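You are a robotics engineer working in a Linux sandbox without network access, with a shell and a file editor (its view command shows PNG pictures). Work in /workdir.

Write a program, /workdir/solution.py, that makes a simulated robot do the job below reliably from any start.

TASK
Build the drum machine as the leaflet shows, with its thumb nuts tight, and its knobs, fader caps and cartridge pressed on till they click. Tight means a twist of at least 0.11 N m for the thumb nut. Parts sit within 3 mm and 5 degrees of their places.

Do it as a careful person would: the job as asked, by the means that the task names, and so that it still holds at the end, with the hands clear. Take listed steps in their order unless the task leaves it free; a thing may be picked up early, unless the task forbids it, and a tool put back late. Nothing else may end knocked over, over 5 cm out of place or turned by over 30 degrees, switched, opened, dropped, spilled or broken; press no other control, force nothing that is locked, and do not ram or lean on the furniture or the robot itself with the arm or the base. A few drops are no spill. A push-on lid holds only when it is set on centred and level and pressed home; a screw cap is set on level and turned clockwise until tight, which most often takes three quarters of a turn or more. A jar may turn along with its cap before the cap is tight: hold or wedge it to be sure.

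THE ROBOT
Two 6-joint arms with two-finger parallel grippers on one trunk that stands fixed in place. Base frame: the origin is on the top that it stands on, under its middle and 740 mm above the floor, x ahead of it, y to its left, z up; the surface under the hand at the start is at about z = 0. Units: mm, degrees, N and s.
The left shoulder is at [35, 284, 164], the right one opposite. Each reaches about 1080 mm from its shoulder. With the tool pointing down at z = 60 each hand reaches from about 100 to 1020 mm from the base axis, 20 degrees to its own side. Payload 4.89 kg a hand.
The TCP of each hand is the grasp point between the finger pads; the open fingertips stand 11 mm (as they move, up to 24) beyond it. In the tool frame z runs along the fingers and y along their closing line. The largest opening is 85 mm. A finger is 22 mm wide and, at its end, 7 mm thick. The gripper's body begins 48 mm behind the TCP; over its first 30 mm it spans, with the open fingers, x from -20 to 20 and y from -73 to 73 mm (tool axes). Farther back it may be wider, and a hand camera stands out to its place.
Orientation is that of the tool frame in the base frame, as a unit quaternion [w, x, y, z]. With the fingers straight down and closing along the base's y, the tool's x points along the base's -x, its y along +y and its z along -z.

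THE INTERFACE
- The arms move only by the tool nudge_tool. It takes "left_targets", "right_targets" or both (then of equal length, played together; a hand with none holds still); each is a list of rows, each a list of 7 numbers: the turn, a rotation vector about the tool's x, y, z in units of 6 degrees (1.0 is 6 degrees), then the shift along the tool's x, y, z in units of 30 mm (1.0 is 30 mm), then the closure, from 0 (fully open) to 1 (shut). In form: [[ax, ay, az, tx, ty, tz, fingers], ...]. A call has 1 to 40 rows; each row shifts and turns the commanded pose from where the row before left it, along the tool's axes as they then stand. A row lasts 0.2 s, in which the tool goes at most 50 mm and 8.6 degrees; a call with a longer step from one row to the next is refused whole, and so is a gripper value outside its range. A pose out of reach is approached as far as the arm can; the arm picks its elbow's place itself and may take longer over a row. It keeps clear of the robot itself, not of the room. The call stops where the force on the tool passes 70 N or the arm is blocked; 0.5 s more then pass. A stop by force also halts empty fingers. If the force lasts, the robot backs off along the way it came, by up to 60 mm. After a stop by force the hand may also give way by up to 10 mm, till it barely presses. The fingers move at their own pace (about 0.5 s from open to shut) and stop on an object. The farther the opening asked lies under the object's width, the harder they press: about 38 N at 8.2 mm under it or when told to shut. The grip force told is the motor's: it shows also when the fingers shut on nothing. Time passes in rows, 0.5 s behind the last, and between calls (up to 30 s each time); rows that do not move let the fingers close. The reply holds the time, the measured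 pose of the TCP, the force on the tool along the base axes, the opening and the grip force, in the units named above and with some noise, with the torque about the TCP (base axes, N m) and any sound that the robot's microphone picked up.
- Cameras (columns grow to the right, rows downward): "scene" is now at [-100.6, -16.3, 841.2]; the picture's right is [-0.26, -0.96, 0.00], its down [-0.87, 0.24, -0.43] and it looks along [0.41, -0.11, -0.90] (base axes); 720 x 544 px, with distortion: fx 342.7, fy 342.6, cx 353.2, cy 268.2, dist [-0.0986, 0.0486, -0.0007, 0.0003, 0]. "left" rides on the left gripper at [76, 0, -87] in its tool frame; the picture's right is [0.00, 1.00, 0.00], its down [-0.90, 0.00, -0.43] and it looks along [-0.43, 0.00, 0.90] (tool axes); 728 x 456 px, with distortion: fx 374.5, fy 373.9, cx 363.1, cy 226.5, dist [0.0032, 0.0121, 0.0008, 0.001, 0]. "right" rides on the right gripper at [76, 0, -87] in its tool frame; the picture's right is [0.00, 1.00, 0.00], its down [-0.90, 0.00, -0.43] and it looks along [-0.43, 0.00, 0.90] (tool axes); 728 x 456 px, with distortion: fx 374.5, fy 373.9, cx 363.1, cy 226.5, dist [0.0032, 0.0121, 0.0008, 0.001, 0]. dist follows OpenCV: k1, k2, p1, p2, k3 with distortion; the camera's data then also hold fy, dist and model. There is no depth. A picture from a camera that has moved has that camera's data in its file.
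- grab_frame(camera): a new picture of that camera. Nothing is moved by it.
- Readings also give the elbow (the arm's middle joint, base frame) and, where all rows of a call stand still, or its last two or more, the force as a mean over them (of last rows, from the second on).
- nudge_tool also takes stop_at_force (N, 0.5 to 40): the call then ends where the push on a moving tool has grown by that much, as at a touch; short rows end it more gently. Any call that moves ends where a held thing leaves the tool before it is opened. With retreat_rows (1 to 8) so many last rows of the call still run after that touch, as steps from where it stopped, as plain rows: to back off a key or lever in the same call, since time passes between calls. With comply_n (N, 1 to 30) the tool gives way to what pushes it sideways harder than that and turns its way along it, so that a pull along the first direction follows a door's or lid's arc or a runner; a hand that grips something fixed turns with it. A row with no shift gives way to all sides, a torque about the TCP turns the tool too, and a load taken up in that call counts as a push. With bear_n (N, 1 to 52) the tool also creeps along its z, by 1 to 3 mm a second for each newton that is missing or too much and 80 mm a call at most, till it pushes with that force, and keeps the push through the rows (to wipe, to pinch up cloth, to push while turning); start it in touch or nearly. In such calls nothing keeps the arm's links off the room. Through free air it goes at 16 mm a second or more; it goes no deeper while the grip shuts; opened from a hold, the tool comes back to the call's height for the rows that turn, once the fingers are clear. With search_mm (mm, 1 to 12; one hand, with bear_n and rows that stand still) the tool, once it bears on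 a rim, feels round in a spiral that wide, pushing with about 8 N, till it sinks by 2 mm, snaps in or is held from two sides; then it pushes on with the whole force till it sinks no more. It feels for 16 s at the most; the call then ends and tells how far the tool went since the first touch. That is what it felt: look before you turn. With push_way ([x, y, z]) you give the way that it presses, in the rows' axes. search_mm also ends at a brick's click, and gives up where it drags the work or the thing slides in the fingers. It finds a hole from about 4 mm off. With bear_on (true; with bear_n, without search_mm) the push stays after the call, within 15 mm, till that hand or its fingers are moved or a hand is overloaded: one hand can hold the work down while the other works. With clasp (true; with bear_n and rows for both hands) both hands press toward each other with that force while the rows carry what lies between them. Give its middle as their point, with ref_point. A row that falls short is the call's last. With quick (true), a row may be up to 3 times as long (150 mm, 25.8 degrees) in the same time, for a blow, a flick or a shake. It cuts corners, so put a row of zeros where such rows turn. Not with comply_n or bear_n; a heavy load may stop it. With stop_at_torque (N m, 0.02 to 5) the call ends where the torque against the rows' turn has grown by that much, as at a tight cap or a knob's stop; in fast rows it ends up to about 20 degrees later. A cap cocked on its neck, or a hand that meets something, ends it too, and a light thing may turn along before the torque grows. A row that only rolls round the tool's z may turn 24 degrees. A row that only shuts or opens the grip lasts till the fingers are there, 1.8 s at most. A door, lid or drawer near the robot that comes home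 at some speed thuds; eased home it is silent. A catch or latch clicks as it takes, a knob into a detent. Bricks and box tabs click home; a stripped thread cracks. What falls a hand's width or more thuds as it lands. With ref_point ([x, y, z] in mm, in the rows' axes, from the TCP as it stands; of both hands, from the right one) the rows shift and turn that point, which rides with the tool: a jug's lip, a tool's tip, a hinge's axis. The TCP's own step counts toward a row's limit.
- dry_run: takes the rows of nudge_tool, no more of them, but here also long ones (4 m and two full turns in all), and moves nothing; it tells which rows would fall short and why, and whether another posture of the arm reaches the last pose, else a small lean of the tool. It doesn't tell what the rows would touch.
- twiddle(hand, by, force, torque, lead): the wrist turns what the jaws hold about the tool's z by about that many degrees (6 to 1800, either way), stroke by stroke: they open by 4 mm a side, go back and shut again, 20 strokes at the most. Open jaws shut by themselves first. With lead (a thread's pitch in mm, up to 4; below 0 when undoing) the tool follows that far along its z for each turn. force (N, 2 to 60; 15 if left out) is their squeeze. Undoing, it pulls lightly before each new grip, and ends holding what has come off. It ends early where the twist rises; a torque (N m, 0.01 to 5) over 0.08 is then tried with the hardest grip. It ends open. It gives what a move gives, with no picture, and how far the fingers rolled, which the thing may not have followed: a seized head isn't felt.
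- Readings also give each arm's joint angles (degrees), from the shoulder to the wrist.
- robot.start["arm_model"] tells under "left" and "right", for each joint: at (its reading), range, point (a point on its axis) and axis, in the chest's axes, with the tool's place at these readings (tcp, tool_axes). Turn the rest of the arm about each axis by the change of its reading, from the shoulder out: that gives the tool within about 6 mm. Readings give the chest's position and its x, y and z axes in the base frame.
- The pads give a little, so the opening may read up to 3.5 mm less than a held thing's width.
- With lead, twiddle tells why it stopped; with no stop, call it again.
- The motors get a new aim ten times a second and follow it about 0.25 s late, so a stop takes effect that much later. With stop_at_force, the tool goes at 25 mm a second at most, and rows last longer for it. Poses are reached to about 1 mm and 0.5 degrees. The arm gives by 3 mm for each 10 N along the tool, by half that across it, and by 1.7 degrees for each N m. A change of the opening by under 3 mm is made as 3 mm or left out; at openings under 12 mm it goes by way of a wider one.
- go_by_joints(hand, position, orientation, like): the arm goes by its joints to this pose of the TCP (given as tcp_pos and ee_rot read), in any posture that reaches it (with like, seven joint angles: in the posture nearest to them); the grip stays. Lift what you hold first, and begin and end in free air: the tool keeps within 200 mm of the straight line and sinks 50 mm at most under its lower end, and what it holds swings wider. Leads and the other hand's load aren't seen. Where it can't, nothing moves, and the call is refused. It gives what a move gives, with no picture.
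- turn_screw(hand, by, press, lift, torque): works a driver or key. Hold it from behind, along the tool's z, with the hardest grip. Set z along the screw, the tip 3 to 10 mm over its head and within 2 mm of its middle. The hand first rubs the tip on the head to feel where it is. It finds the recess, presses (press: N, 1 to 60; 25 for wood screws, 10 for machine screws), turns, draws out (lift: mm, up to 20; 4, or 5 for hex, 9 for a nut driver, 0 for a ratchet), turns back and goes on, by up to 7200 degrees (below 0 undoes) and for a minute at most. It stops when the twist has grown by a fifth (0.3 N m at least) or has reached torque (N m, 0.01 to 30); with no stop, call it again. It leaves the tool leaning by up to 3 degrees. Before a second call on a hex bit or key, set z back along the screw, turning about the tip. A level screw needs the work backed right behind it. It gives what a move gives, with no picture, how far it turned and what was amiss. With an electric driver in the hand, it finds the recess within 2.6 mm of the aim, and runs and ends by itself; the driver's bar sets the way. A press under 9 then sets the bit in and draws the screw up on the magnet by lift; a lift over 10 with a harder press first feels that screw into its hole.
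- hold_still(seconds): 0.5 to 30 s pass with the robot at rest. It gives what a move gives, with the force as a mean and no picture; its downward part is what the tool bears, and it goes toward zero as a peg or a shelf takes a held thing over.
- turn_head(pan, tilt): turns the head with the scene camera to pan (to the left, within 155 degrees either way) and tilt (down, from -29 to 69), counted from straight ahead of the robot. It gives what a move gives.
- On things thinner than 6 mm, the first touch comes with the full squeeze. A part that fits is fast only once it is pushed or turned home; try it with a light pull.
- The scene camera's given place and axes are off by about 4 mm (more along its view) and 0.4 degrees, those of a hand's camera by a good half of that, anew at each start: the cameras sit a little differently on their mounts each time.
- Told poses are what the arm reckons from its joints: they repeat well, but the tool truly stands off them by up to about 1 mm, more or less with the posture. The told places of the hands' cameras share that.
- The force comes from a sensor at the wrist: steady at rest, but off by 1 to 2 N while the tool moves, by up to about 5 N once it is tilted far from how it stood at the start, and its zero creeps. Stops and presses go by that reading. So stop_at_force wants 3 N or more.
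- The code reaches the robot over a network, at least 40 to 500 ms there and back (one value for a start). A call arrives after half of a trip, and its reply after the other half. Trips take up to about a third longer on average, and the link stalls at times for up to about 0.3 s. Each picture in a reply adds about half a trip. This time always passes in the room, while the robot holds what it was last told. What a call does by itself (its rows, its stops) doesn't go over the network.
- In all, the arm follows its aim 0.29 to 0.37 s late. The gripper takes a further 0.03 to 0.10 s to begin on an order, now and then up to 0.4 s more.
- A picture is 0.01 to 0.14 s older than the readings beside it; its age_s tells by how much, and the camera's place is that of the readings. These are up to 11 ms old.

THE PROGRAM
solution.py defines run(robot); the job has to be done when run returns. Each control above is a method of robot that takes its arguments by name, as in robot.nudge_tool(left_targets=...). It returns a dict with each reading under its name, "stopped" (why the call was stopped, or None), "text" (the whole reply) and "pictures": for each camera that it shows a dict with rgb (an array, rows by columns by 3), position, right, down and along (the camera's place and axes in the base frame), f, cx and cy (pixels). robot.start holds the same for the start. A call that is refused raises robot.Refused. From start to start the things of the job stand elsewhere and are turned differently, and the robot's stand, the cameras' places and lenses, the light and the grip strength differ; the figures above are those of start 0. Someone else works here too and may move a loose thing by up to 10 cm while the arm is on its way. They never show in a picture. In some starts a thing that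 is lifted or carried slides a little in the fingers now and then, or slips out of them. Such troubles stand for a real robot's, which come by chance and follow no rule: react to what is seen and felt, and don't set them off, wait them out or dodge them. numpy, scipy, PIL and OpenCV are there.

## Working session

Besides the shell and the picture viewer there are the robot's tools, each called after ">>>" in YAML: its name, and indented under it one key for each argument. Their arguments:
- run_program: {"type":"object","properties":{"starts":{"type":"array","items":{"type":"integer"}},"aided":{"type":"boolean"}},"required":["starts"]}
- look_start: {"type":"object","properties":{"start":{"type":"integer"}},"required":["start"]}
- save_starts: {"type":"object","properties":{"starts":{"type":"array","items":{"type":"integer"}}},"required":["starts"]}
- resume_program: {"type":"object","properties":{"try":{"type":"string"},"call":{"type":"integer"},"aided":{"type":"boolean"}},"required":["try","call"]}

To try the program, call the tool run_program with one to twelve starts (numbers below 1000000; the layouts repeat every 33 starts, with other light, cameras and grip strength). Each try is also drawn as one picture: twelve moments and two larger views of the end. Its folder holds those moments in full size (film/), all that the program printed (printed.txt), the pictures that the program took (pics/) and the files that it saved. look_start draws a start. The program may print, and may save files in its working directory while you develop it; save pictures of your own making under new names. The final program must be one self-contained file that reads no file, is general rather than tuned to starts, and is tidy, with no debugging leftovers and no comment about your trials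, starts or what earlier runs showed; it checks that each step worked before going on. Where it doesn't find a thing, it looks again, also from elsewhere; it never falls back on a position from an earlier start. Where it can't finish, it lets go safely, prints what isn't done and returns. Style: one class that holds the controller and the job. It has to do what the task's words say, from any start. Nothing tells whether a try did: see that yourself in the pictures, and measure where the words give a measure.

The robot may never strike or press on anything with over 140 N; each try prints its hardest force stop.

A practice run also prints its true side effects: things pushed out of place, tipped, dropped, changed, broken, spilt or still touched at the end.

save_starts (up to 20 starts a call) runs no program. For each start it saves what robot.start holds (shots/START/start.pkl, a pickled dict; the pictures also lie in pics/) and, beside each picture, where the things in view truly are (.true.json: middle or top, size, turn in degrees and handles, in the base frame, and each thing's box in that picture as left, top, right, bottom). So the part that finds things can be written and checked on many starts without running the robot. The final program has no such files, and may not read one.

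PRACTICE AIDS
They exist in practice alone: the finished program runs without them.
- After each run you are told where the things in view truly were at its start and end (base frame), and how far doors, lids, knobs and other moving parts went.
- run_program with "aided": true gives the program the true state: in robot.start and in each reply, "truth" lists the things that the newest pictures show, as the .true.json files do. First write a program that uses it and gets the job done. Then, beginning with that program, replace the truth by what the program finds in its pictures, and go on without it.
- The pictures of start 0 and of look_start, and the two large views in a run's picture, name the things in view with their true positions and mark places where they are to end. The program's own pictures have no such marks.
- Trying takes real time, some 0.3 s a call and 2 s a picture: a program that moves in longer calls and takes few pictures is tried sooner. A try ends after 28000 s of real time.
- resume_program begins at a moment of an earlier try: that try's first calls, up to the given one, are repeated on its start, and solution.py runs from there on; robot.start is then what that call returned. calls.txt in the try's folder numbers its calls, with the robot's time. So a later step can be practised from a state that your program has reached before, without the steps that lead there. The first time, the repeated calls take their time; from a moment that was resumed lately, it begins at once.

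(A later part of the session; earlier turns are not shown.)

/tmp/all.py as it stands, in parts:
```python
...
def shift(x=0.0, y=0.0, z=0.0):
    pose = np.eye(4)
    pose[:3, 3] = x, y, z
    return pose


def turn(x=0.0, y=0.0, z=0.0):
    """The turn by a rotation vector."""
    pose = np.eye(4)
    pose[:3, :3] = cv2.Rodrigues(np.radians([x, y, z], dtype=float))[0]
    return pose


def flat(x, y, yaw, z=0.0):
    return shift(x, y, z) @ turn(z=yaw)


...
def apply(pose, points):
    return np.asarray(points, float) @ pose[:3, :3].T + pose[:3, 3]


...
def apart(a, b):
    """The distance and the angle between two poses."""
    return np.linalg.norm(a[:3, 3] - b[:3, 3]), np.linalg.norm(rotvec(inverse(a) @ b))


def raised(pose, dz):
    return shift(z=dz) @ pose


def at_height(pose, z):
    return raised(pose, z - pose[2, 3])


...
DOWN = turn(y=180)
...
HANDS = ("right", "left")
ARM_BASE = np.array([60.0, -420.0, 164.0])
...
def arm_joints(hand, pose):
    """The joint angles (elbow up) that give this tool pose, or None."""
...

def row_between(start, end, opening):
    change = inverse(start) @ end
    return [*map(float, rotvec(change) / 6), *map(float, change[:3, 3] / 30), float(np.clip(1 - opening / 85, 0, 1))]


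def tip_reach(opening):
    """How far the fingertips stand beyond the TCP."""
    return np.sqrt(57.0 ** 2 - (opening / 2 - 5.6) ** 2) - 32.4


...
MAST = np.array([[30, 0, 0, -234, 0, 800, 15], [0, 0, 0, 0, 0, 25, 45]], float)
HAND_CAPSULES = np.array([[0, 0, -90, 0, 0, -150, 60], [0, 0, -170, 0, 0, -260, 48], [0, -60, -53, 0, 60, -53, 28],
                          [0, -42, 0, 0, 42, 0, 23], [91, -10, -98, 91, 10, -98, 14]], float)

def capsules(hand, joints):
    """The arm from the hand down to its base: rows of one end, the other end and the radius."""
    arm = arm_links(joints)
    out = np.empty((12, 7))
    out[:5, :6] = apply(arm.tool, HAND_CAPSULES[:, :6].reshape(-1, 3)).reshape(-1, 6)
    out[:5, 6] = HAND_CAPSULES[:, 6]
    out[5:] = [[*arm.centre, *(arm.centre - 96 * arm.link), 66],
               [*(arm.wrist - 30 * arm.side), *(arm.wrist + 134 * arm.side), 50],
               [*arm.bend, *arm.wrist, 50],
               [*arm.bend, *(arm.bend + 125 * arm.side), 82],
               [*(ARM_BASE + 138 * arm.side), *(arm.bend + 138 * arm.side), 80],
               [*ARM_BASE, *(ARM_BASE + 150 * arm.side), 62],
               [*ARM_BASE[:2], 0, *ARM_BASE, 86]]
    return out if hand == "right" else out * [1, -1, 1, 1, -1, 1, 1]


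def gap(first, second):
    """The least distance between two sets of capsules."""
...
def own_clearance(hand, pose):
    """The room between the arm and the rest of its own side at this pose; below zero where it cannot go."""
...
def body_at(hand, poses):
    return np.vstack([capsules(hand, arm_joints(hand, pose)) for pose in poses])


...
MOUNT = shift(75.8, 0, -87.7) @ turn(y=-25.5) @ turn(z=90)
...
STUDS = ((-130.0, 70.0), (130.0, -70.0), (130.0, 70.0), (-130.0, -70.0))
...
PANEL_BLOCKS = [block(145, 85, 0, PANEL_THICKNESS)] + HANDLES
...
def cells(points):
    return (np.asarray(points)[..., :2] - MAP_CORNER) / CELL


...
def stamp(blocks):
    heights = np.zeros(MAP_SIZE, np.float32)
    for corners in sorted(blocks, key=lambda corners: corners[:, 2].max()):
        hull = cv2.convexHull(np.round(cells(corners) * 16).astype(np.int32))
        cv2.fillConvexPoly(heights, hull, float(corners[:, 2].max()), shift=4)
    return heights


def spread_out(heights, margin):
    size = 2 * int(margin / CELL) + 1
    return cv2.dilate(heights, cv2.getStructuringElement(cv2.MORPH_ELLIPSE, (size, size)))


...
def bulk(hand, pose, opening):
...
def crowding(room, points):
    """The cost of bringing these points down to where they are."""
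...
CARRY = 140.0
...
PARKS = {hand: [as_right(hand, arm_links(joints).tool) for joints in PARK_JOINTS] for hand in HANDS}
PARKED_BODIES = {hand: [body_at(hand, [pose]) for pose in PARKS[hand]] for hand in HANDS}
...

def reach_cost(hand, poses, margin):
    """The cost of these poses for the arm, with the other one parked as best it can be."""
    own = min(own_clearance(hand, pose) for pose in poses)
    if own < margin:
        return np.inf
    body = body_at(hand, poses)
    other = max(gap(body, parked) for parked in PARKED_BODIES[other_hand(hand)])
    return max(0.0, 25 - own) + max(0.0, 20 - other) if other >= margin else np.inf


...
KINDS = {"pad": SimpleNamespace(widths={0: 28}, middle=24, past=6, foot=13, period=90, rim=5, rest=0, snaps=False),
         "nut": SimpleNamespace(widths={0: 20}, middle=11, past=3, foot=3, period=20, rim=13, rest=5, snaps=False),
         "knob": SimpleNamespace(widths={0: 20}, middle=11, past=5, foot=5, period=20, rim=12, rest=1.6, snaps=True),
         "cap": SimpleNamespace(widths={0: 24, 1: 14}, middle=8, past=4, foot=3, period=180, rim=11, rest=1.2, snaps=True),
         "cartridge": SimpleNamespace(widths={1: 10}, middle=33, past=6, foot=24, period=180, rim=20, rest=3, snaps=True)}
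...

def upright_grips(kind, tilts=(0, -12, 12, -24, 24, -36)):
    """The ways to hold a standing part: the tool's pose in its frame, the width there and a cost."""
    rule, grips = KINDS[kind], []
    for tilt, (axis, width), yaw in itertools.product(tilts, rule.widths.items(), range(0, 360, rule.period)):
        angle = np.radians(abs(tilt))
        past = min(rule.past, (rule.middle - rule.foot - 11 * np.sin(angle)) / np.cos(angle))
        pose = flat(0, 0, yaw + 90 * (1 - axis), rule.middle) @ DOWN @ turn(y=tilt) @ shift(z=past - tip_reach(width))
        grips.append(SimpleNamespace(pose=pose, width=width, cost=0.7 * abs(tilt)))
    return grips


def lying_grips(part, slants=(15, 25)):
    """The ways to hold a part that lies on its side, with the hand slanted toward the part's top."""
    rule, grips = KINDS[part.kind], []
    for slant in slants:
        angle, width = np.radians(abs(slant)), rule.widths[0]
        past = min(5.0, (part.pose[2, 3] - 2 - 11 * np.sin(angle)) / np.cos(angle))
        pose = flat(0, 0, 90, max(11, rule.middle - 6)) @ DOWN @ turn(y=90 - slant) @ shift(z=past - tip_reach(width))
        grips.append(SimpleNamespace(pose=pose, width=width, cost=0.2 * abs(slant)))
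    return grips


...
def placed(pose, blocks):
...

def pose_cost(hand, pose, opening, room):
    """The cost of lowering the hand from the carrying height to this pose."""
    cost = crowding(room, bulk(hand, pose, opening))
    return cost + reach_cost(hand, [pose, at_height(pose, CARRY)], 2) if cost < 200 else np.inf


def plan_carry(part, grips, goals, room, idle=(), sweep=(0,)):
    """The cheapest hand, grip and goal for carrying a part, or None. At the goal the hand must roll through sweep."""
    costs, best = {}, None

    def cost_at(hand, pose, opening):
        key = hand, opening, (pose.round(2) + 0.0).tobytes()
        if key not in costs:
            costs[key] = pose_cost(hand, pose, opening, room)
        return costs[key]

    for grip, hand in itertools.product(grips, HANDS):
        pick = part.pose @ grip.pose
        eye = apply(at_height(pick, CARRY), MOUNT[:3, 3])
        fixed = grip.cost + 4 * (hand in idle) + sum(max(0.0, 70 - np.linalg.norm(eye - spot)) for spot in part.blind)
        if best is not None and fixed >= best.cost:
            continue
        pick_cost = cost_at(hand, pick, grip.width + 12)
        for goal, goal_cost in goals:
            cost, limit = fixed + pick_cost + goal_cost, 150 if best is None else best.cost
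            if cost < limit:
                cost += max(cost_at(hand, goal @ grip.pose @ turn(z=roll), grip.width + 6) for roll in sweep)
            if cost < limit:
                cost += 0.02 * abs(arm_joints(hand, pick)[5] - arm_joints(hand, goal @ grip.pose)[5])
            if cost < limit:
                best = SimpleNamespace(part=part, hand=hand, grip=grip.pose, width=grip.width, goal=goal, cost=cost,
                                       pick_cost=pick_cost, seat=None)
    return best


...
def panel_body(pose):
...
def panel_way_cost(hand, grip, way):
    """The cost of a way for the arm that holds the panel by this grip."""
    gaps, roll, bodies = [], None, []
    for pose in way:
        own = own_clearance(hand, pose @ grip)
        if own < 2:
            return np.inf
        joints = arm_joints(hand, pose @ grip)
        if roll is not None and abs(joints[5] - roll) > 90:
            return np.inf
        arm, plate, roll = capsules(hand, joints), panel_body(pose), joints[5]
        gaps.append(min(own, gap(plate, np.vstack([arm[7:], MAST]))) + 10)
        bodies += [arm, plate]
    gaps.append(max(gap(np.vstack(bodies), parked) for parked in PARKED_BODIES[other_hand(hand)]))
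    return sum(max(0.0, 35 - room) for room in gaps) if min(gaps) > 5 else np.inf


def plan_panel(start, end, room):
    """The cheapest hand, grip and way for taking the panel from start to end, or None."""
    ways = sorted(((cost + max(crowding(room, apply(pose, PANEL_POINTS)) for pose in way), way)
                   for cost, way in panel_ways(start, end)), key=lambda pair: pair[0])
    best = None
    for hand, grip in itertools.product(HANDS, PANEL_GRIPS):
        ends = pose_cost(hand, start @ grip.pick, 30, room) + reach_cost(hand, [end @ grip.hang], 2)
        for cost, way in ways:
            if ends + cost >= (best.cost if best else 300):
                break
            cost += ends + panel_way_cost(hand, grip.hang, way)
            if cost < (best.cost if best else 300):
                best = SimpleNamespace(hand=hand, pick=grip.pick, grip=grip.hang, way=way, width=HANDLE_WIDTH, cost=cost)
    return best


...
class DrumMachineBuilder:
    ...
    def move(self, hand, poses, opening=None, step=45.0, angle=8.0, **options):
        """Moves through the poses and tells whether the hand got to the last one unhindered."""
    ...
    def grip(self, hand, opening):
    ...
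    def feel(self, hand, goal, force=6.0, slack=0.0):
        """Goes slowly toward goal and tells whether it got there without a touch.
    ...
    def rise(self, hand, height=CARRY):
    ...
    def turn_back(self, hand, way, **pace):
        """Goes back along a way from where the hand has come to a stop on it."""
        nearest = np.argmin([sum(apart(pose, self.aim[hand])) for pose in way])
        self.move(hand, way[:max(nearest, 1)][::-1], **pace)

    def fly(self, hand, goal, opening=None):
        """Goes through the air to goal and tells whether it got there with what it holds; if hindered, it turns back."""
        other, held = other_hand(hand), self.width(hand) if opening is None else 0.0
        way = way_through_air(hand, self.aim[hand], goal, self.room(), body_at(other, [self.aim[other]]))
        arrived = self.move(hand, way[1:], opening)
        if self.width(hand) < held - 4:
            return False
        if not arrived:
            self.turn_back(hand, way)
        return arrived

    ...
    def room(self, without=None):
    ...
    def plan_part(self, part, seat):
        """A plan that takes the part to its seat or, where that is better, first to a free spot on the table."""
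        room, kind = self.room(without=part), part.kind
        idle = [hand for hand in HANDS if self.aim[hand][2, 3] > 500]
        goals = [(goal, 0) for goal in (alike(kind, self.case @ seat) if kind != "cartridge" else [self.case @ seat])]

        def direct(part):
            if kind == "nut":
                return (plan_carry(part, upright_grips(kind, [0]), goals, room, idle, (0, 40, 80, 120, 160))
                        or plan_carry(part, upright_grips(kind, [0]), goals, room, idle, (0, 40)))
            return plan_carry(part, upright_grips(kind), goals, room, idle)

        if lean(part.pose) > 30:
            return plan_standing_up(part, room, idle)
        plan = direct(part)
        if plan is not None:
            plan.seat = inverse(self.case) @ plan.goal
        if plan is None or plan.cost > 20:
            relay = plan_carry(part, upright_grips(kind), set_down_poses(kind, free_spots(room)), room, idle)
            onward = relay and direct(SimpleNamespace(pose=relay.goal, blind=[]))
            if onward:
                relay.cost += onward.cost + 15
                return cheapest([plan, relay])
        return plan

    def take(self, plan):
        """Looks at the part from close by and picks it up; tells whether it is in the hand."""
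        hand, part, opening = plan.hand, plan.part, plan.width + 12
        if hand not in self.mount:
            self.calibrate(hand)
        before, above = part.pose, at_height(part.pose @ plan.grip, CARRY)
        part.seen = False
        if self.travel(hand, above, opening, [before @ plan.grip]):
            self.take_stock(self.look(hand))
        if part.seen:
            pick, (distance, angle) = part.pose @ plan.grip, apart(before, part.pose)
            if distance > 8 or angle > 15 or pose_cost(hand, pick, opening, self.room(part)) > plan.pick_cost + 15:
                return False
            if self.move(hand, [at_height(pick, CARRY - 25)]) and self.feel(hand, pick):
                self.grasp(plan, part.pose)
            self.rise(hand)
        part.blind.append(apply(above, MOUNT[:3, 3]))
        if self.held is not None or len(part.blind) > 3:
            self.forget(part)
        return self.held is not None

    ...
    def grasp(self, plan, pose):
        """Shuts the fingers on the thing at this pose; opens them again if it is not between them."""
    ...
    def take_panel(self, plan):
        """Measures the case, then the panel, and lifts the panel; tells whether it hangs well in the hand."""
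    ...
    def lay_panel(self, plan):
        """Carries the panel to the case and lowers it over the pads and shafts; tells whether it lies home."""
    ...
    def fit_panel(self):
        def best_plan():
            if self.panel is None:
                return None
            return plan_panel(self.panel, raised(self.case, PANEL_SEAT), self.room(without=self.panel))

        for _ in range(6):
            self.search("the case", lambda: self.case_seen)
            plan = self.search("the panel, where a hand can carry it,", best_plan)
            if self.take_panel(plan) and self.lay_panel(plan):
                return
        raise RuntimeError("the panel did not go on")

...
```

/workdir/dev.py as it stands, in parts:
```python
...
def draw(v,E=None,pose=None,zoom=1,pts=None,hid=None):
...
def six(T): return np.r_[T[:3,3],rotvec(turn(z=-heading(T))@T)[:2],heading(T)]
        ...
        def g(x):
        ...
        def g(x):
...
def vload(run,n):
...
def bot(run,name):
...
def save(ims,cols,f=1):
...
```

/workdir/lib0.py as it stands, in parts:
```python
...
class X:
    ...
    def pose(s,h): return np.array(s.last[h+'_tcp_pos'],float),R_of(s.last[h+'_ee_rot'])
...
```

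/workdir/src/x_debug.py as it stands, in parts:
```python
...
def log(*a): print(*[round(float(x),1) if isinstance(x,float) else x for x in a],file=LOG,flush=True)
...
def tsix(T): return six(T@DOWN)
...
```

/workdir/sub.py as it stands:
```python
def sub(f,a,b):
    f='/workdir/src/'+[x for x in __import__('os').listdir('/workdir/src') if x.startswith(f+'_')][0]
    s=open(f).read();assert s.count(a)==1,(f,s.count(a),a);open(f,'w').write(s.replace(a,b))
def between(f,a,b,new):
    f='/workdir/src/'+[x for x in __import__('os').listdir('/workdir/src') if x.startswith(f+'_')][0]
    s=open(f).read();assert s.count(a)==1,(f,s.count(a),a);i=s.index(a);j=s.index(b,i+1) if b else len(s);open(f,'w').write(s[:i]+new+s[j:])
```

```bash
cd /workdir && cat > s1.py <<'E'
from sub import *
sub('b','''[0, -60, -53, 0, 60, -53, 28],
                          [0, -42, 0, 0, 42, 0, 23], [91''','''[0, -42, -59, 0, 42, -59, 33],
                          [0, -20, 10, 0, 20, 10, 20], [91''')
sub('b','np.empty((12, 7))','np.empty((13, 7))')
sub('b','''               [*ARM_BASE[:2], 0, *ARM_BASE, 86]]''','''               [*ARM_BASE[:2], 63, *ARM_BASE[:2], 152, 73],
               [*ARM_BASE[:2], 44, *ARM_BASE[:2], 48, 93]]''')
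between('e','def pose_cost','def plan_carry','''def stand_off(pose):
    """The pose down to which the hand is lowered on its way to this one; beside an arm's base it closes in aslant."""
    beside = np.hypot(pose[0, 3] - ARM_BASE[0], abs(pose[1, 3]) + ARM_BASE[1]) < 145
    return pose @ shift(z=-25) if beside else pose


def pose_cost(hand, pose, opening, room):
    """The cost of lowering the hand from the carrying height to this pose."""
    cost, off = crowding(room, bulk(hand, pose, opening)), stand_off(pose)
    poses = [pose, at_height(off, CARRY)]
    if off is not pose:
        cost = max(cost, crowding(room, bulk(hand, off, opening)))
        poses += [off, at_height(off, 70), at_height(off, 105)]
    return cost + reach_cost(hand, poses, 1) if cost < 200 else np.inf


''')
sub('e','eye = apply(at_height(pick, CARRY), MOUNT','eye = apply(at_height(stand_off(pick), CARRY), MOUNT')
sub('e','(0, -12, 12, -24, 24, -36)','(0, -12, 12, -24, 24, -36, 36, -45, 45)')
sub('g','at_height(part.pose @ plan.grip, CARRY)','at_height(stand_off(part.pose @ plan.grip), CARRY)')
sub('g','''            if self.move(hand, [at_height(pick, CARRY - 25)]) and self.feel(hand, pick):
                self.grasp(plan, part.pose)
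            self.rise(hand)
''','''            off = stand_off(pick)
            if self.move(hand, [at_height(off, CARRY - 25)]) and all(self.feel(hand, pose) for pose in (off, pick)[off is pick:]):
                self.grasp(plan, part.pose)
            if off is not pick:
                self.move(hand, [raised(self.aim[hand], 4), at_height(off, max(off[2, 3], self.aim[hand][2, 3]))], step=15.0)
            self.rise(hand)
''')
sub('f','''        arrived = self.move(hand, way[1:], opening)
''','''        arrived = self.move(hand, way[1:], opening)
        if not (arrived or self.reading["stopped"]):
            arrived = self.move(hand, way[min(nearest_on(way, self.aim[hand]) + 1, len(way) - 1):])
''')
sub('f','''        nearest = np.argmin([sum(apart(pose, self.aim[hand])) for pose in way])
        self.move(hand, way[:max(nearest, 1)][::-1], **pace)''','''        self.move(hand, way[:max(nearest_on(way, self.aim[hand]), 1)][::-1], **pace)''')
sub('a','''def row_between''','''def nearest_on(way, pose):
    return int(np.argmin([sum(apart(stop, pose)) for stop in way]))


def row_between''')
E
python3 s1.py; cat > s1.py <<'E'
from dev import *
for run,st,kind,col in (('028_start17','13','nut','yellow'),('028_start12','17','knob','blue')):
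    b=bot(run,st)
    for p in b.loose:
        if (p.kind,p.colour)==(kind,col):
            t=time.time();room=b.room(p)
            print(six(p.pose))
            L=[(pose_cost(h,p.pose@g.pose,g.width+12,room),g.cost,h,six(p.pose@g.pose@DOWN)) for h in HANDS for g in upright_grips(kind)]
            for l in sorted(L,key=lambda l:l[0]+l[1])[:6]: print(l)
            t=time.time();pl=b.plan_part(p,shift(*STUDS[3],37) if kind=='nut' else shift(40,50,38));print(time.time()-t,pl and (pl.hand,pl.cost,pl.seat is None,six(p.pose@pl.grip@DOWN)))
E
python3 s1.py
```

```text
[154.12 379.19   0.     0.     0.    -0.24]
(inf, 0.0, 'right', array([154.12, 379.19,  32.43,  -0.  ,  -0.  ,  89.76]))
(inf, 0.0, 'right', array([154.12, 379.19,  32.43,  -0.  ,  -0.  , 109.76]))
(inf, 0.0, 'right', array([154.12, 379.19,  32.43,  -0.  ,  -0.  , 129.76]))
(inf, 0.0, 'right', array([154.12, 379.19,  32.43,   0.  ,  -0.  , 149.76]))
(np.float64(inf), 0.0, 'right', array([154.12, 379.19,  32.43,   0.  ,  -0.  , 169.76]))
(np.float64(inf), 0.0, 'right', array([ 154.12,  379.19,   32.43,   -0.  ,   -0.  , -170.24]))
1.1845407485961914 None
[ 147.11 -353.54    0.      0.      0.      0.08]
(np.float64(18.85378056591847), 16.799999999999997, 'left', array([ 153.05, -346.44,   31.79,    0.  ,  -24.  , -129.92]))
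(np.float64(19.033430770397977), 16.799999999999997, 'left', array([ 155.12, -348.9 ,   31.79,   -0.  ,  -24.  , -149.92]))
(np.float64(13.655131005538749), 25.2, 'left', array([ 159.82, -346.18,   31.23,   -0.  ,   36.  ,   30.08]))
(np.float64(15.374678443918285), 25.2, 'left', array([ 156.54, -342.27,   31.23,   -0.  ,   36.  ,   50.08]))
(np.float64(10.514013703137977), 31.499999999999996, 'left', array([ 163.59, -344.  ,   30.05,   -0.  ,   45.  ,   30.08]))
(np.float64(12.236372348497227), 31.499999999999996, 'left', array([ 159.33, -338.93,   30.05,    0.  ,   45.  ,   50.08]))
2.615186929702759 ('left', np.float64(40.03546621416428), False, array([ 153.05, -346.44,   31.79,    0.  ,  -24.  , -129.92]))
```

```bash
cd /workdir && cat > s1.py <<'E'
from dev import *
b=bot('028_start17','13')
p=[p for p in b.loose if p.kind=='nut'][0];room=b.room(p);L=[]
for g in upright_grips('nut'):
    T=p.pose@g.pose;off=stand_off(T);P=[T,off,at_height(off,70),at_height(off,105),at_height(off,CARRY)]
    own=min(own_clearance('right',q) for q in P)
    if own<0: continue
    L.append((round(crowding(room,bulk('right',T,32))),round(own),[round(max(gap(body_at('right',[q]),k) for k in PARKED_BODIES['left'])) for q in P],six(T@DOWN)[3:].round()))
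for l in sorted(L,key=lambda l:-min(l[2]))[:22]: print(l)
im=np.clip(room.tight*2,0,255).astype(np.uint8);im=np.dstack([im,im,np.where(b.bare,60,im)]);c=cells(p.pose[:3,3]).astype(int);cv2.circle(im,tuple(c.tolist()),5,(255,0,0),1)
c=cells(np.array([60,420])).astype(int);cv2.circle(im,tuple(c.tolist()),38,(0,255,0),1)
im=np.ascontiguousarray(im.transpose(1,0,2)[::-1,::-1]);sc=cv2.imread(glob.glob('shots/17/pics/*scene.png')[0])[...,::-1]
save([im[80:,100:700],sc],2)
E
python3 s1.py
```

```text
(325, 108, [1, 17, 17, 26, 37], array([  0., -45., 150.]))
(325, 108, [1, 17, 17, 26, 37], array([  0.,  45., -30.]))
(188, 102, [-1, 11, 12, 20, 31], array([  0., -36., 150.]))
(188, 102, [-1, 11, 12, 20, 31], array([  0.,  36., -30.]))
(611, 94, [-1, 15, 15, 24, 35], array([  0., -45., 170.]))
(278, 94, [-1, 15, 15, 24, 35], array([ -0.,  45., -10.]))
(495, 89, [-3, 9, 10, 18, 29], array([  0., -36., 170.]))
(166, 89, [-3, 9, 10, 18, 29], array([  0.,  36., -10.]))
(0, 87, [-4, 4, 4, 13, 24], array([  0., -24., 150.]))
(371, 78, [-6, 2, 2, 11, 22], array([  0., -24., 170.]))
(10, 110, [-6, 9, 10, 19, 29], array([ -0., -45., 130.]))
(10, 110, [-6, 9, 10, 19, 29], array([ -0.,  45., -50.]))
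(0, 70, [-8, -4, -3, 4, 16], array([  0., -12., 150.]))
(8, 103, [-8, 4, 4, 13, 24], array([ -0., -36., 130.]))
(8, 103, [-8, 4, 4, 13, 24], array([ -0.,  36., -50.]))
(227, 65, [-9, -5, -5, 4, 15], array([  0., -12., 170.]))
(583, 67, [-10, 1, 2, 11, 21], array([  -0.,  -36., -170.]))
(167, 67, [-10, 1, 2, 11, 21], array([-0., 36., 10.]))
(0, 90, [-11, -3, -3, 7, 17], array([ -0., -24., 130.]))
(0, 71, [-13, -10, -10, 0, 10], array([ -0., -12., 130.]))
(402, 63, [-13, -6, -5, 4, 14], array([  -0.,  -24., -170.]))
(0, 100, [-13, -1, 0, 10, 19], array([ -0., -45., 110.]))
```

View /workdir/view/a.png

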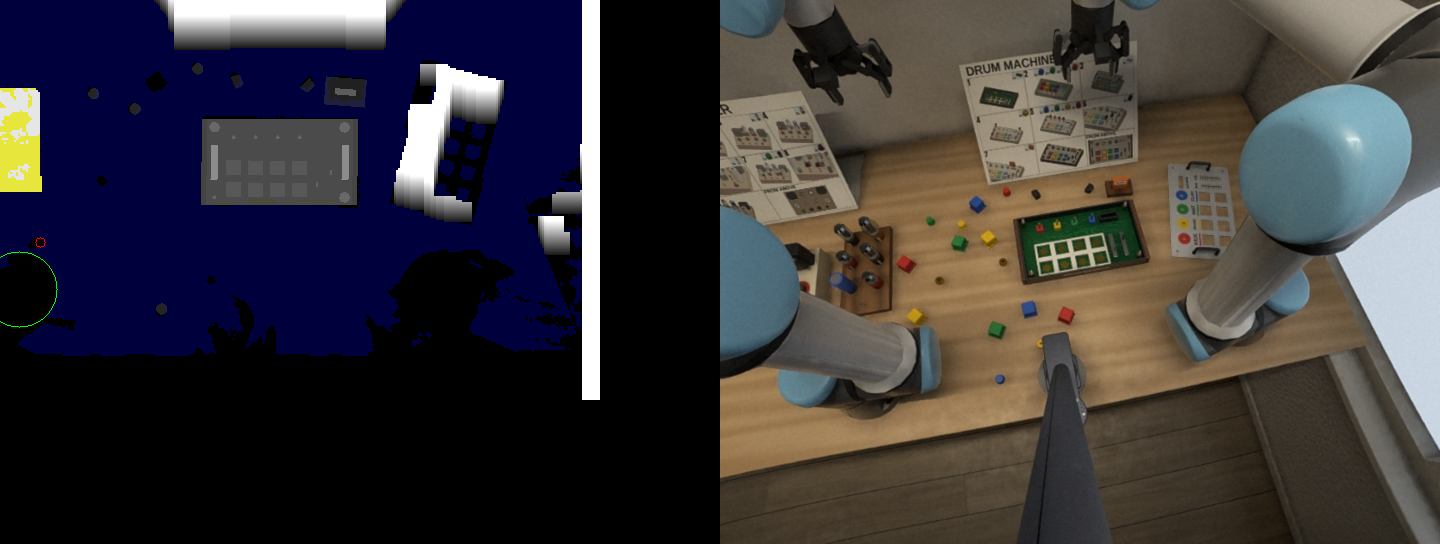

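```bash
cd /workdir && cat > e6.py <<'E'

def script(s):
    import re
    p=[p for p in s.loose if p.kind=='nut'][0];room=s.room(p);h='right'
    s.rise('right');s.rise('left');s.fly('left',PARKS['left'][4]);s.fly(h,flat(260,250,150,250)@DOWN,32);out=[]
    for g in upright_grips('nut',(0,-12,-24,-36,36)):
        T0=p.pose@g.pose
        if own_clearance(h,T0)<0 or max(gap(body_at(h,[T0]),k) for k in PARKED_BODIES['left'])<-16: continue
        row=[]
        for off in (0,6):
            T=max((T0@shift(x) for x in (off,-off)),key=lambda T:np.hypot(T[0,3]-60,T[1,3]-420))
            o=T@shift(z=-25);path=[s.aim[h],at_height(o,250),o,T]
            t=s.robot.r.dry_run(right_targets=[row_between(a,b,32) for a,b in zip(path,path[1:])])['text']
            row+=[round(crowding(room,bulk(h,T,32))),round(max(gap(body_at(h,[T]),k) for k in PARKED_BODIES['left'])),re.findall(r'row (\d): the arm would meet the (\w).*?short by ([\d.]+)',t) or t[:12]]
        log(tsix(T0)[3:].round(),row)
E
./build.sh dev 028_start17:13 99 e6.py
```

```text
resume runs/028_start17/state_13.b64 306
```

>>> resume_program:
  try: "028_start17"
  call: 306

```text
start 17: the program ran to its end; ended at 1011 s after 38 calls; force stops 0; side effects: none; picture: runs/030_start17/film.png
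truly, at the start (base frame, mm): drum machine case middle [313.0, -100.0, 25.0], turned -90.0 degrees; red pad middle [133.0, -32.0, 15.0], turned -35.0 degrees; red pad middle [336.0, 334.0, 15.0], turned -131.0 degrees; yellow pad middle [364.0, 122.0, 15.0], turned -148.0 degrees; yellow pad middle [193.0, 310.0, 15.0], turned 132.0 degrees; green pad middle [129.0, 129.0, 15.0], turned 61.0 degrees; green pad middle [367.0, 198.0, 15.0], turned 64.0 degrees; blue pad middle [163.0, 49.0, 15.0], turned -85.0 degrees; blue pad middle [473.0, 144.0, 15.0], turned -140.0 degrees; top panel middle [352.0, -436.0, 18.0], turned -15.0 degrees; thumb nut middle [277.0, 254.0, 8.0], turned 3.0 degrees; thumb nut middle [80.0, 35.0, 8.0], turned 129.0 degrees; thumb nut middle [295.0, 95.0, 8.0], turned 22.0 degrees; red knob middle [501.0, 63.0, 9.0], turned -63.0 degrees; yellow knob middle [422.0, 189.0, 9.0], turned 0.0 degrees; green knob middle [451.0, 271.0, 9.0], turned -117.0 degrees
truly, at the end (base frame, mm): drum machine case middle [313.0, -100.0, 25.0], turned -90.0 degrees; red pad middle [302.0, -8.0, 29.0], turned 0.0 degrees; red pad middle [258.0, -8.0, 29.0], turned -90.0 degrees; yellow pad middle [302.0, -52.0, 29.0], turned 180.0 degrees; yellow pad middle [258.0, -52.0, 29.0], turned 90.0 degrees; green pad middle [258.0, -96.0, 29.0], turned 0.0 degrees; green pad middle [302.0, -96.0, 29.0], turned 90.0 degrees; blue pad middle [258.0, -140.0, 29.0], turned -90.0 degrees; blue pad middle [302.0, -140.0, 29.0], turned 180.0 degrees; top panel middle [314.0, -100.0, 52.0], turned -90.0 degrees; thumb nut middle [243.0, -230.0, 44.0], turned -90.0 degrees; thumb nut middle [383.0, -230.0, 44.0], turned 105.0 degrees; thumb nut middle [383.0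, 30.0, 44.0], turned -23.0 degrees; thumb nut middle [155.0, 379.0, 8.0], turned 153.0 degrees; red knob middle [501.0, 63.0, 9.0], turned -63.0 degrees; yellow knob middle [422.0, 189.0, 9.0], turned 0.0 degrees
```

```bash
cd /workdir && grep -v '^ *\.' runs/030_start17/log.txt | cut -c1-200
```

```text
[ -0. -12. 130.] [0, -13, [('2', 'r', '42.0')], 0, -7, [('2', 'r', '43.0')]]
[  0. -12. 150.] [0, -8, [('2', 'r', '41.0')], 0, -4, 'every row is']
[  0. -12. 170.] [227, -9, [('2', 'r', '39.0')], 235, -4, 'every row is']
[  -0.  -12. -170.] [227, -15, [('2', 'r', '41.0')], 235, -10, [('2', 'r', '41.0')]]
[ -0. -24. 130.] [0, -11, [('2', 'r', '41.0')], 12, -5, 'every row is']
[  0. -24. 150.] [0, -4, 'every row is', 0, 2, 'every row is']
[  0. -24. 170.] [371, -6, 'every row is', 387, 0, 'every row is']
[  -0.  -24. -170.] [402, -13, [('2', 'r', '40.0')], 418, -7, [('3', 'r', '19.0')]]
[ -0. -36. 110.] [0, -15, [('2', 'r', '44.0')], 0, -11, [('2', 'r', '43.0')]]
[ -0. -36. 130.] [8, -8, [('3', 'r', '22.0')], 13, -3, 'every row is']
[  0. -36. 150.] [188, -1, 'every row is', 216, 4, 'every row is']
[  0. -36. 170.] [495, -3, 'every row is', 515, 2, 'every row is']
[  -0.  -36. -170.] [583, -10, 'right hand w', 603, -5, 'right hand w']
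[ -0.  36. -70.] [0, -15, 'right hand w', 0, -11, 'right hand w']
[ -0.  36. -50.] [8, -8, 'right hand w', 13, -3, 'right hand w']
[  0.  36. -30.] [188, -1, 'right hand w', 216, 4, 'right hand w']
[  0.  36. -10.] [166, -3, 'every row is', 232, 2, 'every row is']
[-0. 36. 10.] [167, -10, 'right hand w', 244, -5, 'right hand w']
END #308 t=1006
```

```bash
cd /workdir && cat > s1.py <<'E'
from sub import *
between('e','def stand_off','def plan_carry','''def beside_base(pose):
    return np.hypot(pose[0, 3] - ARM_BASE[0], abs(pose[1, 3]) + ARM_BASE[1]) < 145


def stand_off(pose):
    """The pose down to which the hand is lowered on its way to this one; beside an arm's base it closes in aslant."""
    return pose @ shift(z=-25) if beside_base(pose) else pose


def pose_cost(hand, pose, opening, room):
    """The cost of lowering the hand from the carrying height to this pose."""
    cost, off = crowding(room, bulk(hand, pose, opening)), stand_off(pose)
    poses, margin = [pose, at_height(off, CARRY)], 2
    if beside_base(pose):
        cost = max(cost, crowding(room, bulk(hand, off, opening)))
        poses, margin = poses + [off, at_height(off, 70), at_height(off, 105)], -6
    return cost + reach_cost(hand, poses, margin) if cost < 200 else np.inf


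''')
sub('e','''    if own < margin:
        return np.inf
    body = body_at''','''    if own < 2:
        return np.inf
    body = body_at''')
sub('e','''def reach_cost(hand, poses, margin):
    """The cost of these poses for the arm, with the other one parked as best it can be."""''','''def reach_cost(hand, poses, margin=2):
    """The cost of these poses for the arm, with the other one parked as best it can be and at least margin away."""''')
sub('e','max(0.0, 20 - other) if other','max(0.0, 20 - other) + 2 * max(0.0, 8 - other) if other')
sub('e','reach_cost(hand, [end @ grip.hang], 2)','reach_cost(hand, [end @ grip.hang])')
between('e','def upright_grips','def lying_grips','''def upright_grips(kind, tilts=(0, -12, 12, -24, 24, -36), back=0.0):
    """The ways to hold a standing part, so far back from its axis: the tool's pose in its frame, the width and a cost."""
    rule, grips = KINDS[kind], []
    for tilt, (axis, width), yaw in itertools.product(tilts, rule.widths.items(), range(0, 360, rule.period)):
        angle = np.radians(abs(tilt))
        past = min(rule.past, (rule.middle - rule.foot - 11 * np.sin(angle)) / np.cos(angle))
        pose = (flat(0, 0, yaw + 90 * (1 - axis), rule.middle) @ shift(back * np.sign(tilt)) @ DOWN @ turn(y=tilt)
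                @ shift(z=past - tip_reach(width)))
        grips.append(SimpleNamespace(pose=pose, width=width, cost=0.7 * abs(tilt) + back))
    return grips


''')
sub('g','''            relay = plan_carry(part, upright_grips(kind), set_down''','''            grips = upright_grips(kind) + (upright_grips(kind, back=5) if beside_base(part.pose) else [])
            relay = plan_carry(part, grips, set_down''')
between('g','''            off = stand_off(pick)
''','''            self.rise(hand)
        part.blind''','''            off = stand_off(pick)
            if self.move(hand, [at_height(off, CARRY - 25)]) and self.feel(hand, off) and (off is pick or self.feel(hand, pick)):
                self.grasp(plan, part.pose)
            if off is not pick:
                self.move(hand, [at_height(off, self.aim[hand][2, 3] + 20)], step=10.0)
''')
sub('g','''            if self.take_panel(plan) and self.lay_panel(plan):
''','''            if self.take_panel(plan) and self.lay_panel(plan):
                self.bare |= spread_out(stamp(placed(plan.start, PANEL_BLOCKS)), 10) > 0
''')
E
python3 s1.py; cat > s1.py <<'E'
from dev import *
for run,st,kind,col in (('028_start17','13','nut','yellow'),('028_start12','17','knob','blue')):
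    b=bot(run,st)
    for p in b.loose:
        if (p.kind,p.colour)==(kind,col):
          for i in range(3):
            t=time.time();pl=b.plan_part(p,shift(*STUDS[3],37) if kind=='nut' else shift(40,50,38));print(six(p.pose)[:2],round(time.time()-t),pl and (pl.hand,round(pl.cost),pl.seat is None,six(p.pose@pl.grip@DOWN)))
            p.blind.append(apply(at_height(stand_off(p.pose@pl.grip),CARRY),MOUNT[:3,3]))
E
python3 s1.py; for k in 1 11; do grep -E 'panel|LOST' runs/028_start$k/log.txt | cut -c1-230; done
```

```text
[154.12 379.19] 2 ('right', 77, True, array([165.97, 372.28,  30.58,   0.  , -24.  , 149.76]))
[154.12 379.19] 2 ('right', 122, True, array([162.29, 374.42,  31.96,   0.  , -12.  , 149.76]))
[154.12 379.19] 2 ('right', 124, True, array([165.79, 365.16,  29.23,  -0.  , -36.  , 129.76]))
[ 147.11 -353.54] 3 ('left', 51, False, array([ 155.12, -348.9 ,   31.79,   -0.  ,  -24.  , -149.92]))
[ 147.11 -353.54] 3 ('left', 74, False, array([ 152.11, -339.73,   31.23,    0.  ,  -36.  , -109.92]))
[ 147.11 -353.54] 3 ('left', 78, False, array([ 149.86, -350.25,   31.18,   -0.  ,  -12.  , -129.92]))
== 9 panel #178 t=339 cpu=9
 panel #178 right [ 303.3 -535.8   -0.4    0.     0.    24. ] cost 3 [131.8  22.   27.8   4.3   0.1  88.5]
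  panel in hand #201 (array([132.3,  21.5,  27.6,   3.9,   0.1,  88.7]), array([305.2,   6.9,  84.9,   0.1,   0. , 114.3])) [([302.0, -534.0, 103.0], 24.0, 0)]
  panel in hand #203 (array([132.3,  21.5,  27.6,   4. ,   0.1,  88.2]), array([219.1,  71.9,  84.9,   0.3,  -0.1, 115.3])) [([368.0, -449.0, 103.0], 25.0, 0)]
  panel in hand #205 None [([373.0, -347.0, 101.0], -19.0, 1)]
  !lay_panel #211 False [307.3   5.6   0.2   0.1   0.1 114.4]
 panel #211 right [ 301.  -536.9   -0.2    0.1    0.    23.8] cost 3 [131.8  22.   27.8   4.3   0.1  88.5]
  !take_panel FAILED #215
 panel #215 right [ 307.9 -544.2   -0.1    0.1    0.    28.3] cost 3 [131.8  22.   27.8   4.3   0.1  88.5]
  !LOST #224 0.0 [ 413.1 -462.6   23.9    0.    -0.3  118.3]
  !take_panel FAILED #226
 panel #226 right [ 308.  -544.2   -0.     0.1    0.    28.2] cost 3 [131.8  22.   27.8   4.3   0.1  88.5]
  !take_panel FAILED #230
 panel #230 right [ 265.9 -577.8   -0.1    0.1    0.1   29.8] cost 3 [131.8  22.   27.8   4.3   0.1  88.5]
  panel in hand #241 (array([132.3,  22. ,  27.5,   3.6,   0.4,  89.4]), array([347.2, -31.8,  86.5,   0.4,   0.6, 119.4])) [([264.0, -576.0, 104.0], 29.0, 1)]
  panel in hand #243 (array([132.3,  22. ,  27.4,   3.7,   0.4,  89.2]), array([248.6,  44.2,  84.6,   0. ,  -0.3, 120.5])) [([340.0, -478.0, 102.0], 30.0, 0)]
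  panel in hand #245 (array([132.2,  22.1,  27.5,   4.2,   0.3,  86.4]), array([130.7,  61.9,  83.8,  -0.3,  -0.5,  74.7])) [([359.0, -360.0, 102.0], -16.0, 1)]
  panel in hand #248 (array([132.1,  22.1,  27.5,   4.6,   0.8,  84. ]), array([ 0.7, -5.5, 83.3,  0.3, -0.6,  2.3])) [([293.0, -230.0, 101.0], -88.0, 1)]
  panel in hand #253 (array([132.1,  22. ,  27.6,   4.6,   0.9,  83.8]), array([ 0.2, -0.2, 34.1,  0.1, -0. ,  0.2])) [([299.0, -230.0, 52.0], -90.0, 0)]
  lay_panel #256 True [ 0.2 -0.2 34.2 -0.1 -0.   0.2]
== 9 panel #178 t=382 cpu=9
 panel #178 right [ 193.1 -635.6    1.1    0.1   -0.1   96.3] cost 84 [-131.8   22.    27.8   -4.3    0.1   91.5]
  panel in hand #202 None [([214.0, -640.0, 92.0], 87.0, 6)]
  !take_panel FAILED #205
 panel #205 right [ 195.9 -640.8    0.7    0.    -0.1   96.3] cost 71 [-131.8   22.    27.8   -4.3    0.1   91.5]
  !take_panel FAILED #209
 panel #209 right [ 213.5 -644.7    0.3   -0.    -0.1   88. ] cost 110 [-131.8   22.    27.8    4.3   -0.1  -88.5]
  !LOST #224 0.0 [ 186.7 -774.5   77.1    1.6   -0.1   -1.3]
  panel in hand #224 None [([213.0, -645.0, 18.0], 88.0, 0)]
  !take_panel FAILED #226
 panel #226 right [ 212.6 -644.    -0.6    0.     0.2   88. ] cost 127 [-131.8   22.    27.8    4.3   -0.1  -88.5]
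  panel in hand #240 (array([-133.2,   22. ,   27.5,    4.2,    0. ,  -89.2]), array([ 342.2, -103.3,   85.9,    0.3,    0.1,  178.4])) [([212.0, -644.0, 103.0], 89.0, 0)]
  panel in hand #242 (array([-133.2,   21.9,   27.3,    4.4,    0.1,  -88.7]), array([ 245.6,   -6.1,   86.1,    0. ,   -0. , -130.8])) [([309.0, -546.0, 103.0], 139.0, 0)]
  panel in hand #244 (array([-133.2,   21.8,   27.1,    4.6,    0.1,  -87.7]), array([120.8,  37.8,  85.2,  -0.2,   0.2, -66.2])) [([352.0, -420.0, 103.0], -156.0, 0)]
  panel in hand #247 None [([304.0, -297.0, 98.0], -95.0, 4)]
  !lay_panel #255 False [ 344.6 -102.5    0.4    0.1    0.3  177.9]
 panel #255 right [ 212.3 -644.9   -0.3    0.     0.2   88.1] cost 124 [-131.8   22.    27.8    4.3   -0.1  -88.5]
  !take_panel FAILED #260
 panel #260 right [ 222.6 -648.8   -0.4   -0.     0.2   83.4] cost 64 [-131.8   22.    27.8    4.3   -0.1  -88.5]
  panel in hand #274 (array([-133.3,   22.4,   27.6,    4.2,   -0. ,  -89.2]), array([347.1, -93.4,  85.1,   0.2,   0.1, 174. ])) [([221.0, -648.0, 103.0], 84.0, 0)]
  panel in hand #276 (array([-133.2,   22.1,   27.3,    4.4,    0.1,  -88.8]), array([ 249.2,    1.2,   84.8,   -0.1,    0. , -134. ])) [([316.0, -550.0, 102.0], 136.0, 0)]
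  panel in hand #278 (array([-133.2,   22. ,   27.1,    4.6,    0.2,  -87.7]), array([122.2,  41.4,  84.2,  -0.1,   0.2, -67.9])) [([355.0, -422.0, 102.0], -158.0, 0)]
  panel in hand #280 (array([-133.1,   22.3,   27.4,    5. ,   -0.2,  -85.1]), array([-1.6, -5.2, 83.3,  0.1,  0.5, -2.7])) [([308.0, -298.0, 101.0], -93.0, 0)]
  panel in hand #285 (array([-133.1,   22.1,   27.4,    5. ,   -0.1,  -84.6]), array([-0.8,  0.3, 34.2, -0.3,  0.2, -0.2])) [([313.0, -299.0, 52.0], -90.0, 0)]
  lay_panel #288 True [-1.1  0.6 34.  -0.3  0.4 -0.1]
```

```bash
cd /workdir && grep -E '^ *[.!]#?(19[5-9]|20[0-5]|22[0-4]|24[4-9]) ' runs/028_start11/log.txt | cut -c1-150; cat > s1.py <<'E'
from dev import *
b=bot('028_start11','09');pl=plan_panel(b.panel,raised(b.case,34),b.room(b.panel))
for z in (0,20,40,60,85):
    P=at_height(b.panel,z);arm=capsules(pl.hand,arm_joints(pl.hand,P@pl.grip));print(z,[round(gap(panel_body(P),a[None])) for a in arm[7:]])
for P in pl.way[:5]:
    arm=capsules(pl.hand,arm_joints(pl.hand,P@pl.grip));print(six(P),[round(gap(panel_body(P),a[None])) for a in arm[7:]])
ims=[]
for run,n in (('028_start11',202),('028_start11',247),('028_start1',205),('028_start11',224)):
    v=vload(run,n);ims.append(draw(v))
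save(ims,2,.8)
E
python3 s1.py
```

```text
   .195 nudge r  [188.1, -773.4, 33.9] F [0.1, 0.4, 0.2] w 30.0  
   .196 nudge r  [188.1, -773.4, 33.9] F [0.1, 0.2, 0.2] w 30.0  
   .197 nudge r  [189.5, -773.3, 33.9] F [-0.4, 0.5, 0.0] w 30.0  
   .198 nudge r  [189.5, -773.3, 33.8] F [-0.2, 0.3, 0.0] w 14.8  
   .199 nudge r {'stop_at_force': 4.0} [189.5, -773.2, 27.3] F [0.2, 0.3, 1.9] w 14.8 stopped in row 4 (right hand):  changed 
   .200 nudge r  [189.5, -773.0, 27.5] F [0.1, 1.9, 1.3] w 10.5  
   .201 nudge r  [185.3, -769.5, 112.9] F [0.1, 0.6, -3.9] w 10.5  
   .202 look r
   .203 nudge r {'stop_at_force': 6.17} [188.2, -774.9, 29.0] F [-0.2, 0.7, 0.3] w 10.5 stopped in row 19 (right hand):  change 
   .204 nudge r  [188.2, -774.9, 29.0] F [-0.2, 0.2, 0.3] w 30.0  
   .205 nudge r  [188.0, -774.4, 140.3] F [-0.3, 0.4, -0.8] w 30.0  
   .220 nudge r  [187.0, -774.3, 33.4] F [0.1, 0.1, 0.1] w 14.8  
   .221 nudge r {'stop_at_force': 4.0} [186.9, -774.3, 27.3] F [-0.1, 0.5, 0.9] w 14.8 stopped in row 4 (right hand):  changed 
   .222 nudge r  [186.9, -774.1, 27.5] F [0.0, 1.5, 1.1] w 10.5  
  !#223 nudge r  [186.7, -774.5, 77.1] F [0.0, 0.3, -0.6] w 0.0 stopped in row 7 (right hand): the held thing left the tool; the commanded pose is now
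   .224 look r
   .244 look r
   .245 nudge r  [337.5, -166.7, 112.7] F [0.4, 0.0, -3.6] w 10.5  
   .246 nudge r  [337.5, -166.5, 112.7] F [0.5, 0.0, -3.8] w 10.5  
   .247 look r
   .248 nudge r  [337.1, -166.3, 163.1] F [0.4, 0.2, -4.1] w 10.5  
   .249 nudge r  [337.1, -166.3, 163.0] F [0.4, 0.5, -4.1] w 10.5  
0 [229, 473, 70, 88, 31, 1]
20 [229, 456, 54, 71, 20, -6]
40 [229, 440, 38, 55, 14, -9]
60 [229, 423, 24, 41, 11, -8]
85 [229, 402, 9, 26, 11, -2]
[ 193.1  -635.59   85.      0.      0.     96.26] [229, 402, 9, 26, 11, -2]
[ 236.08 -611.63   85.      0.      0.    116.96] [227, 403, 22, 40, 29, 16]
[ 273.76 -587.67   85.      0.      0.    137.66] [224, 405, 33, 51, 50, 35]
[ 306.13 -563.72   85.      0.      0.    158.36] [222, 407, 52, 65, 61, 46]
[ 333.2  -539.76   85.      0.      0.    179.06] [221, 412, 86, 81, 57, 42]
```

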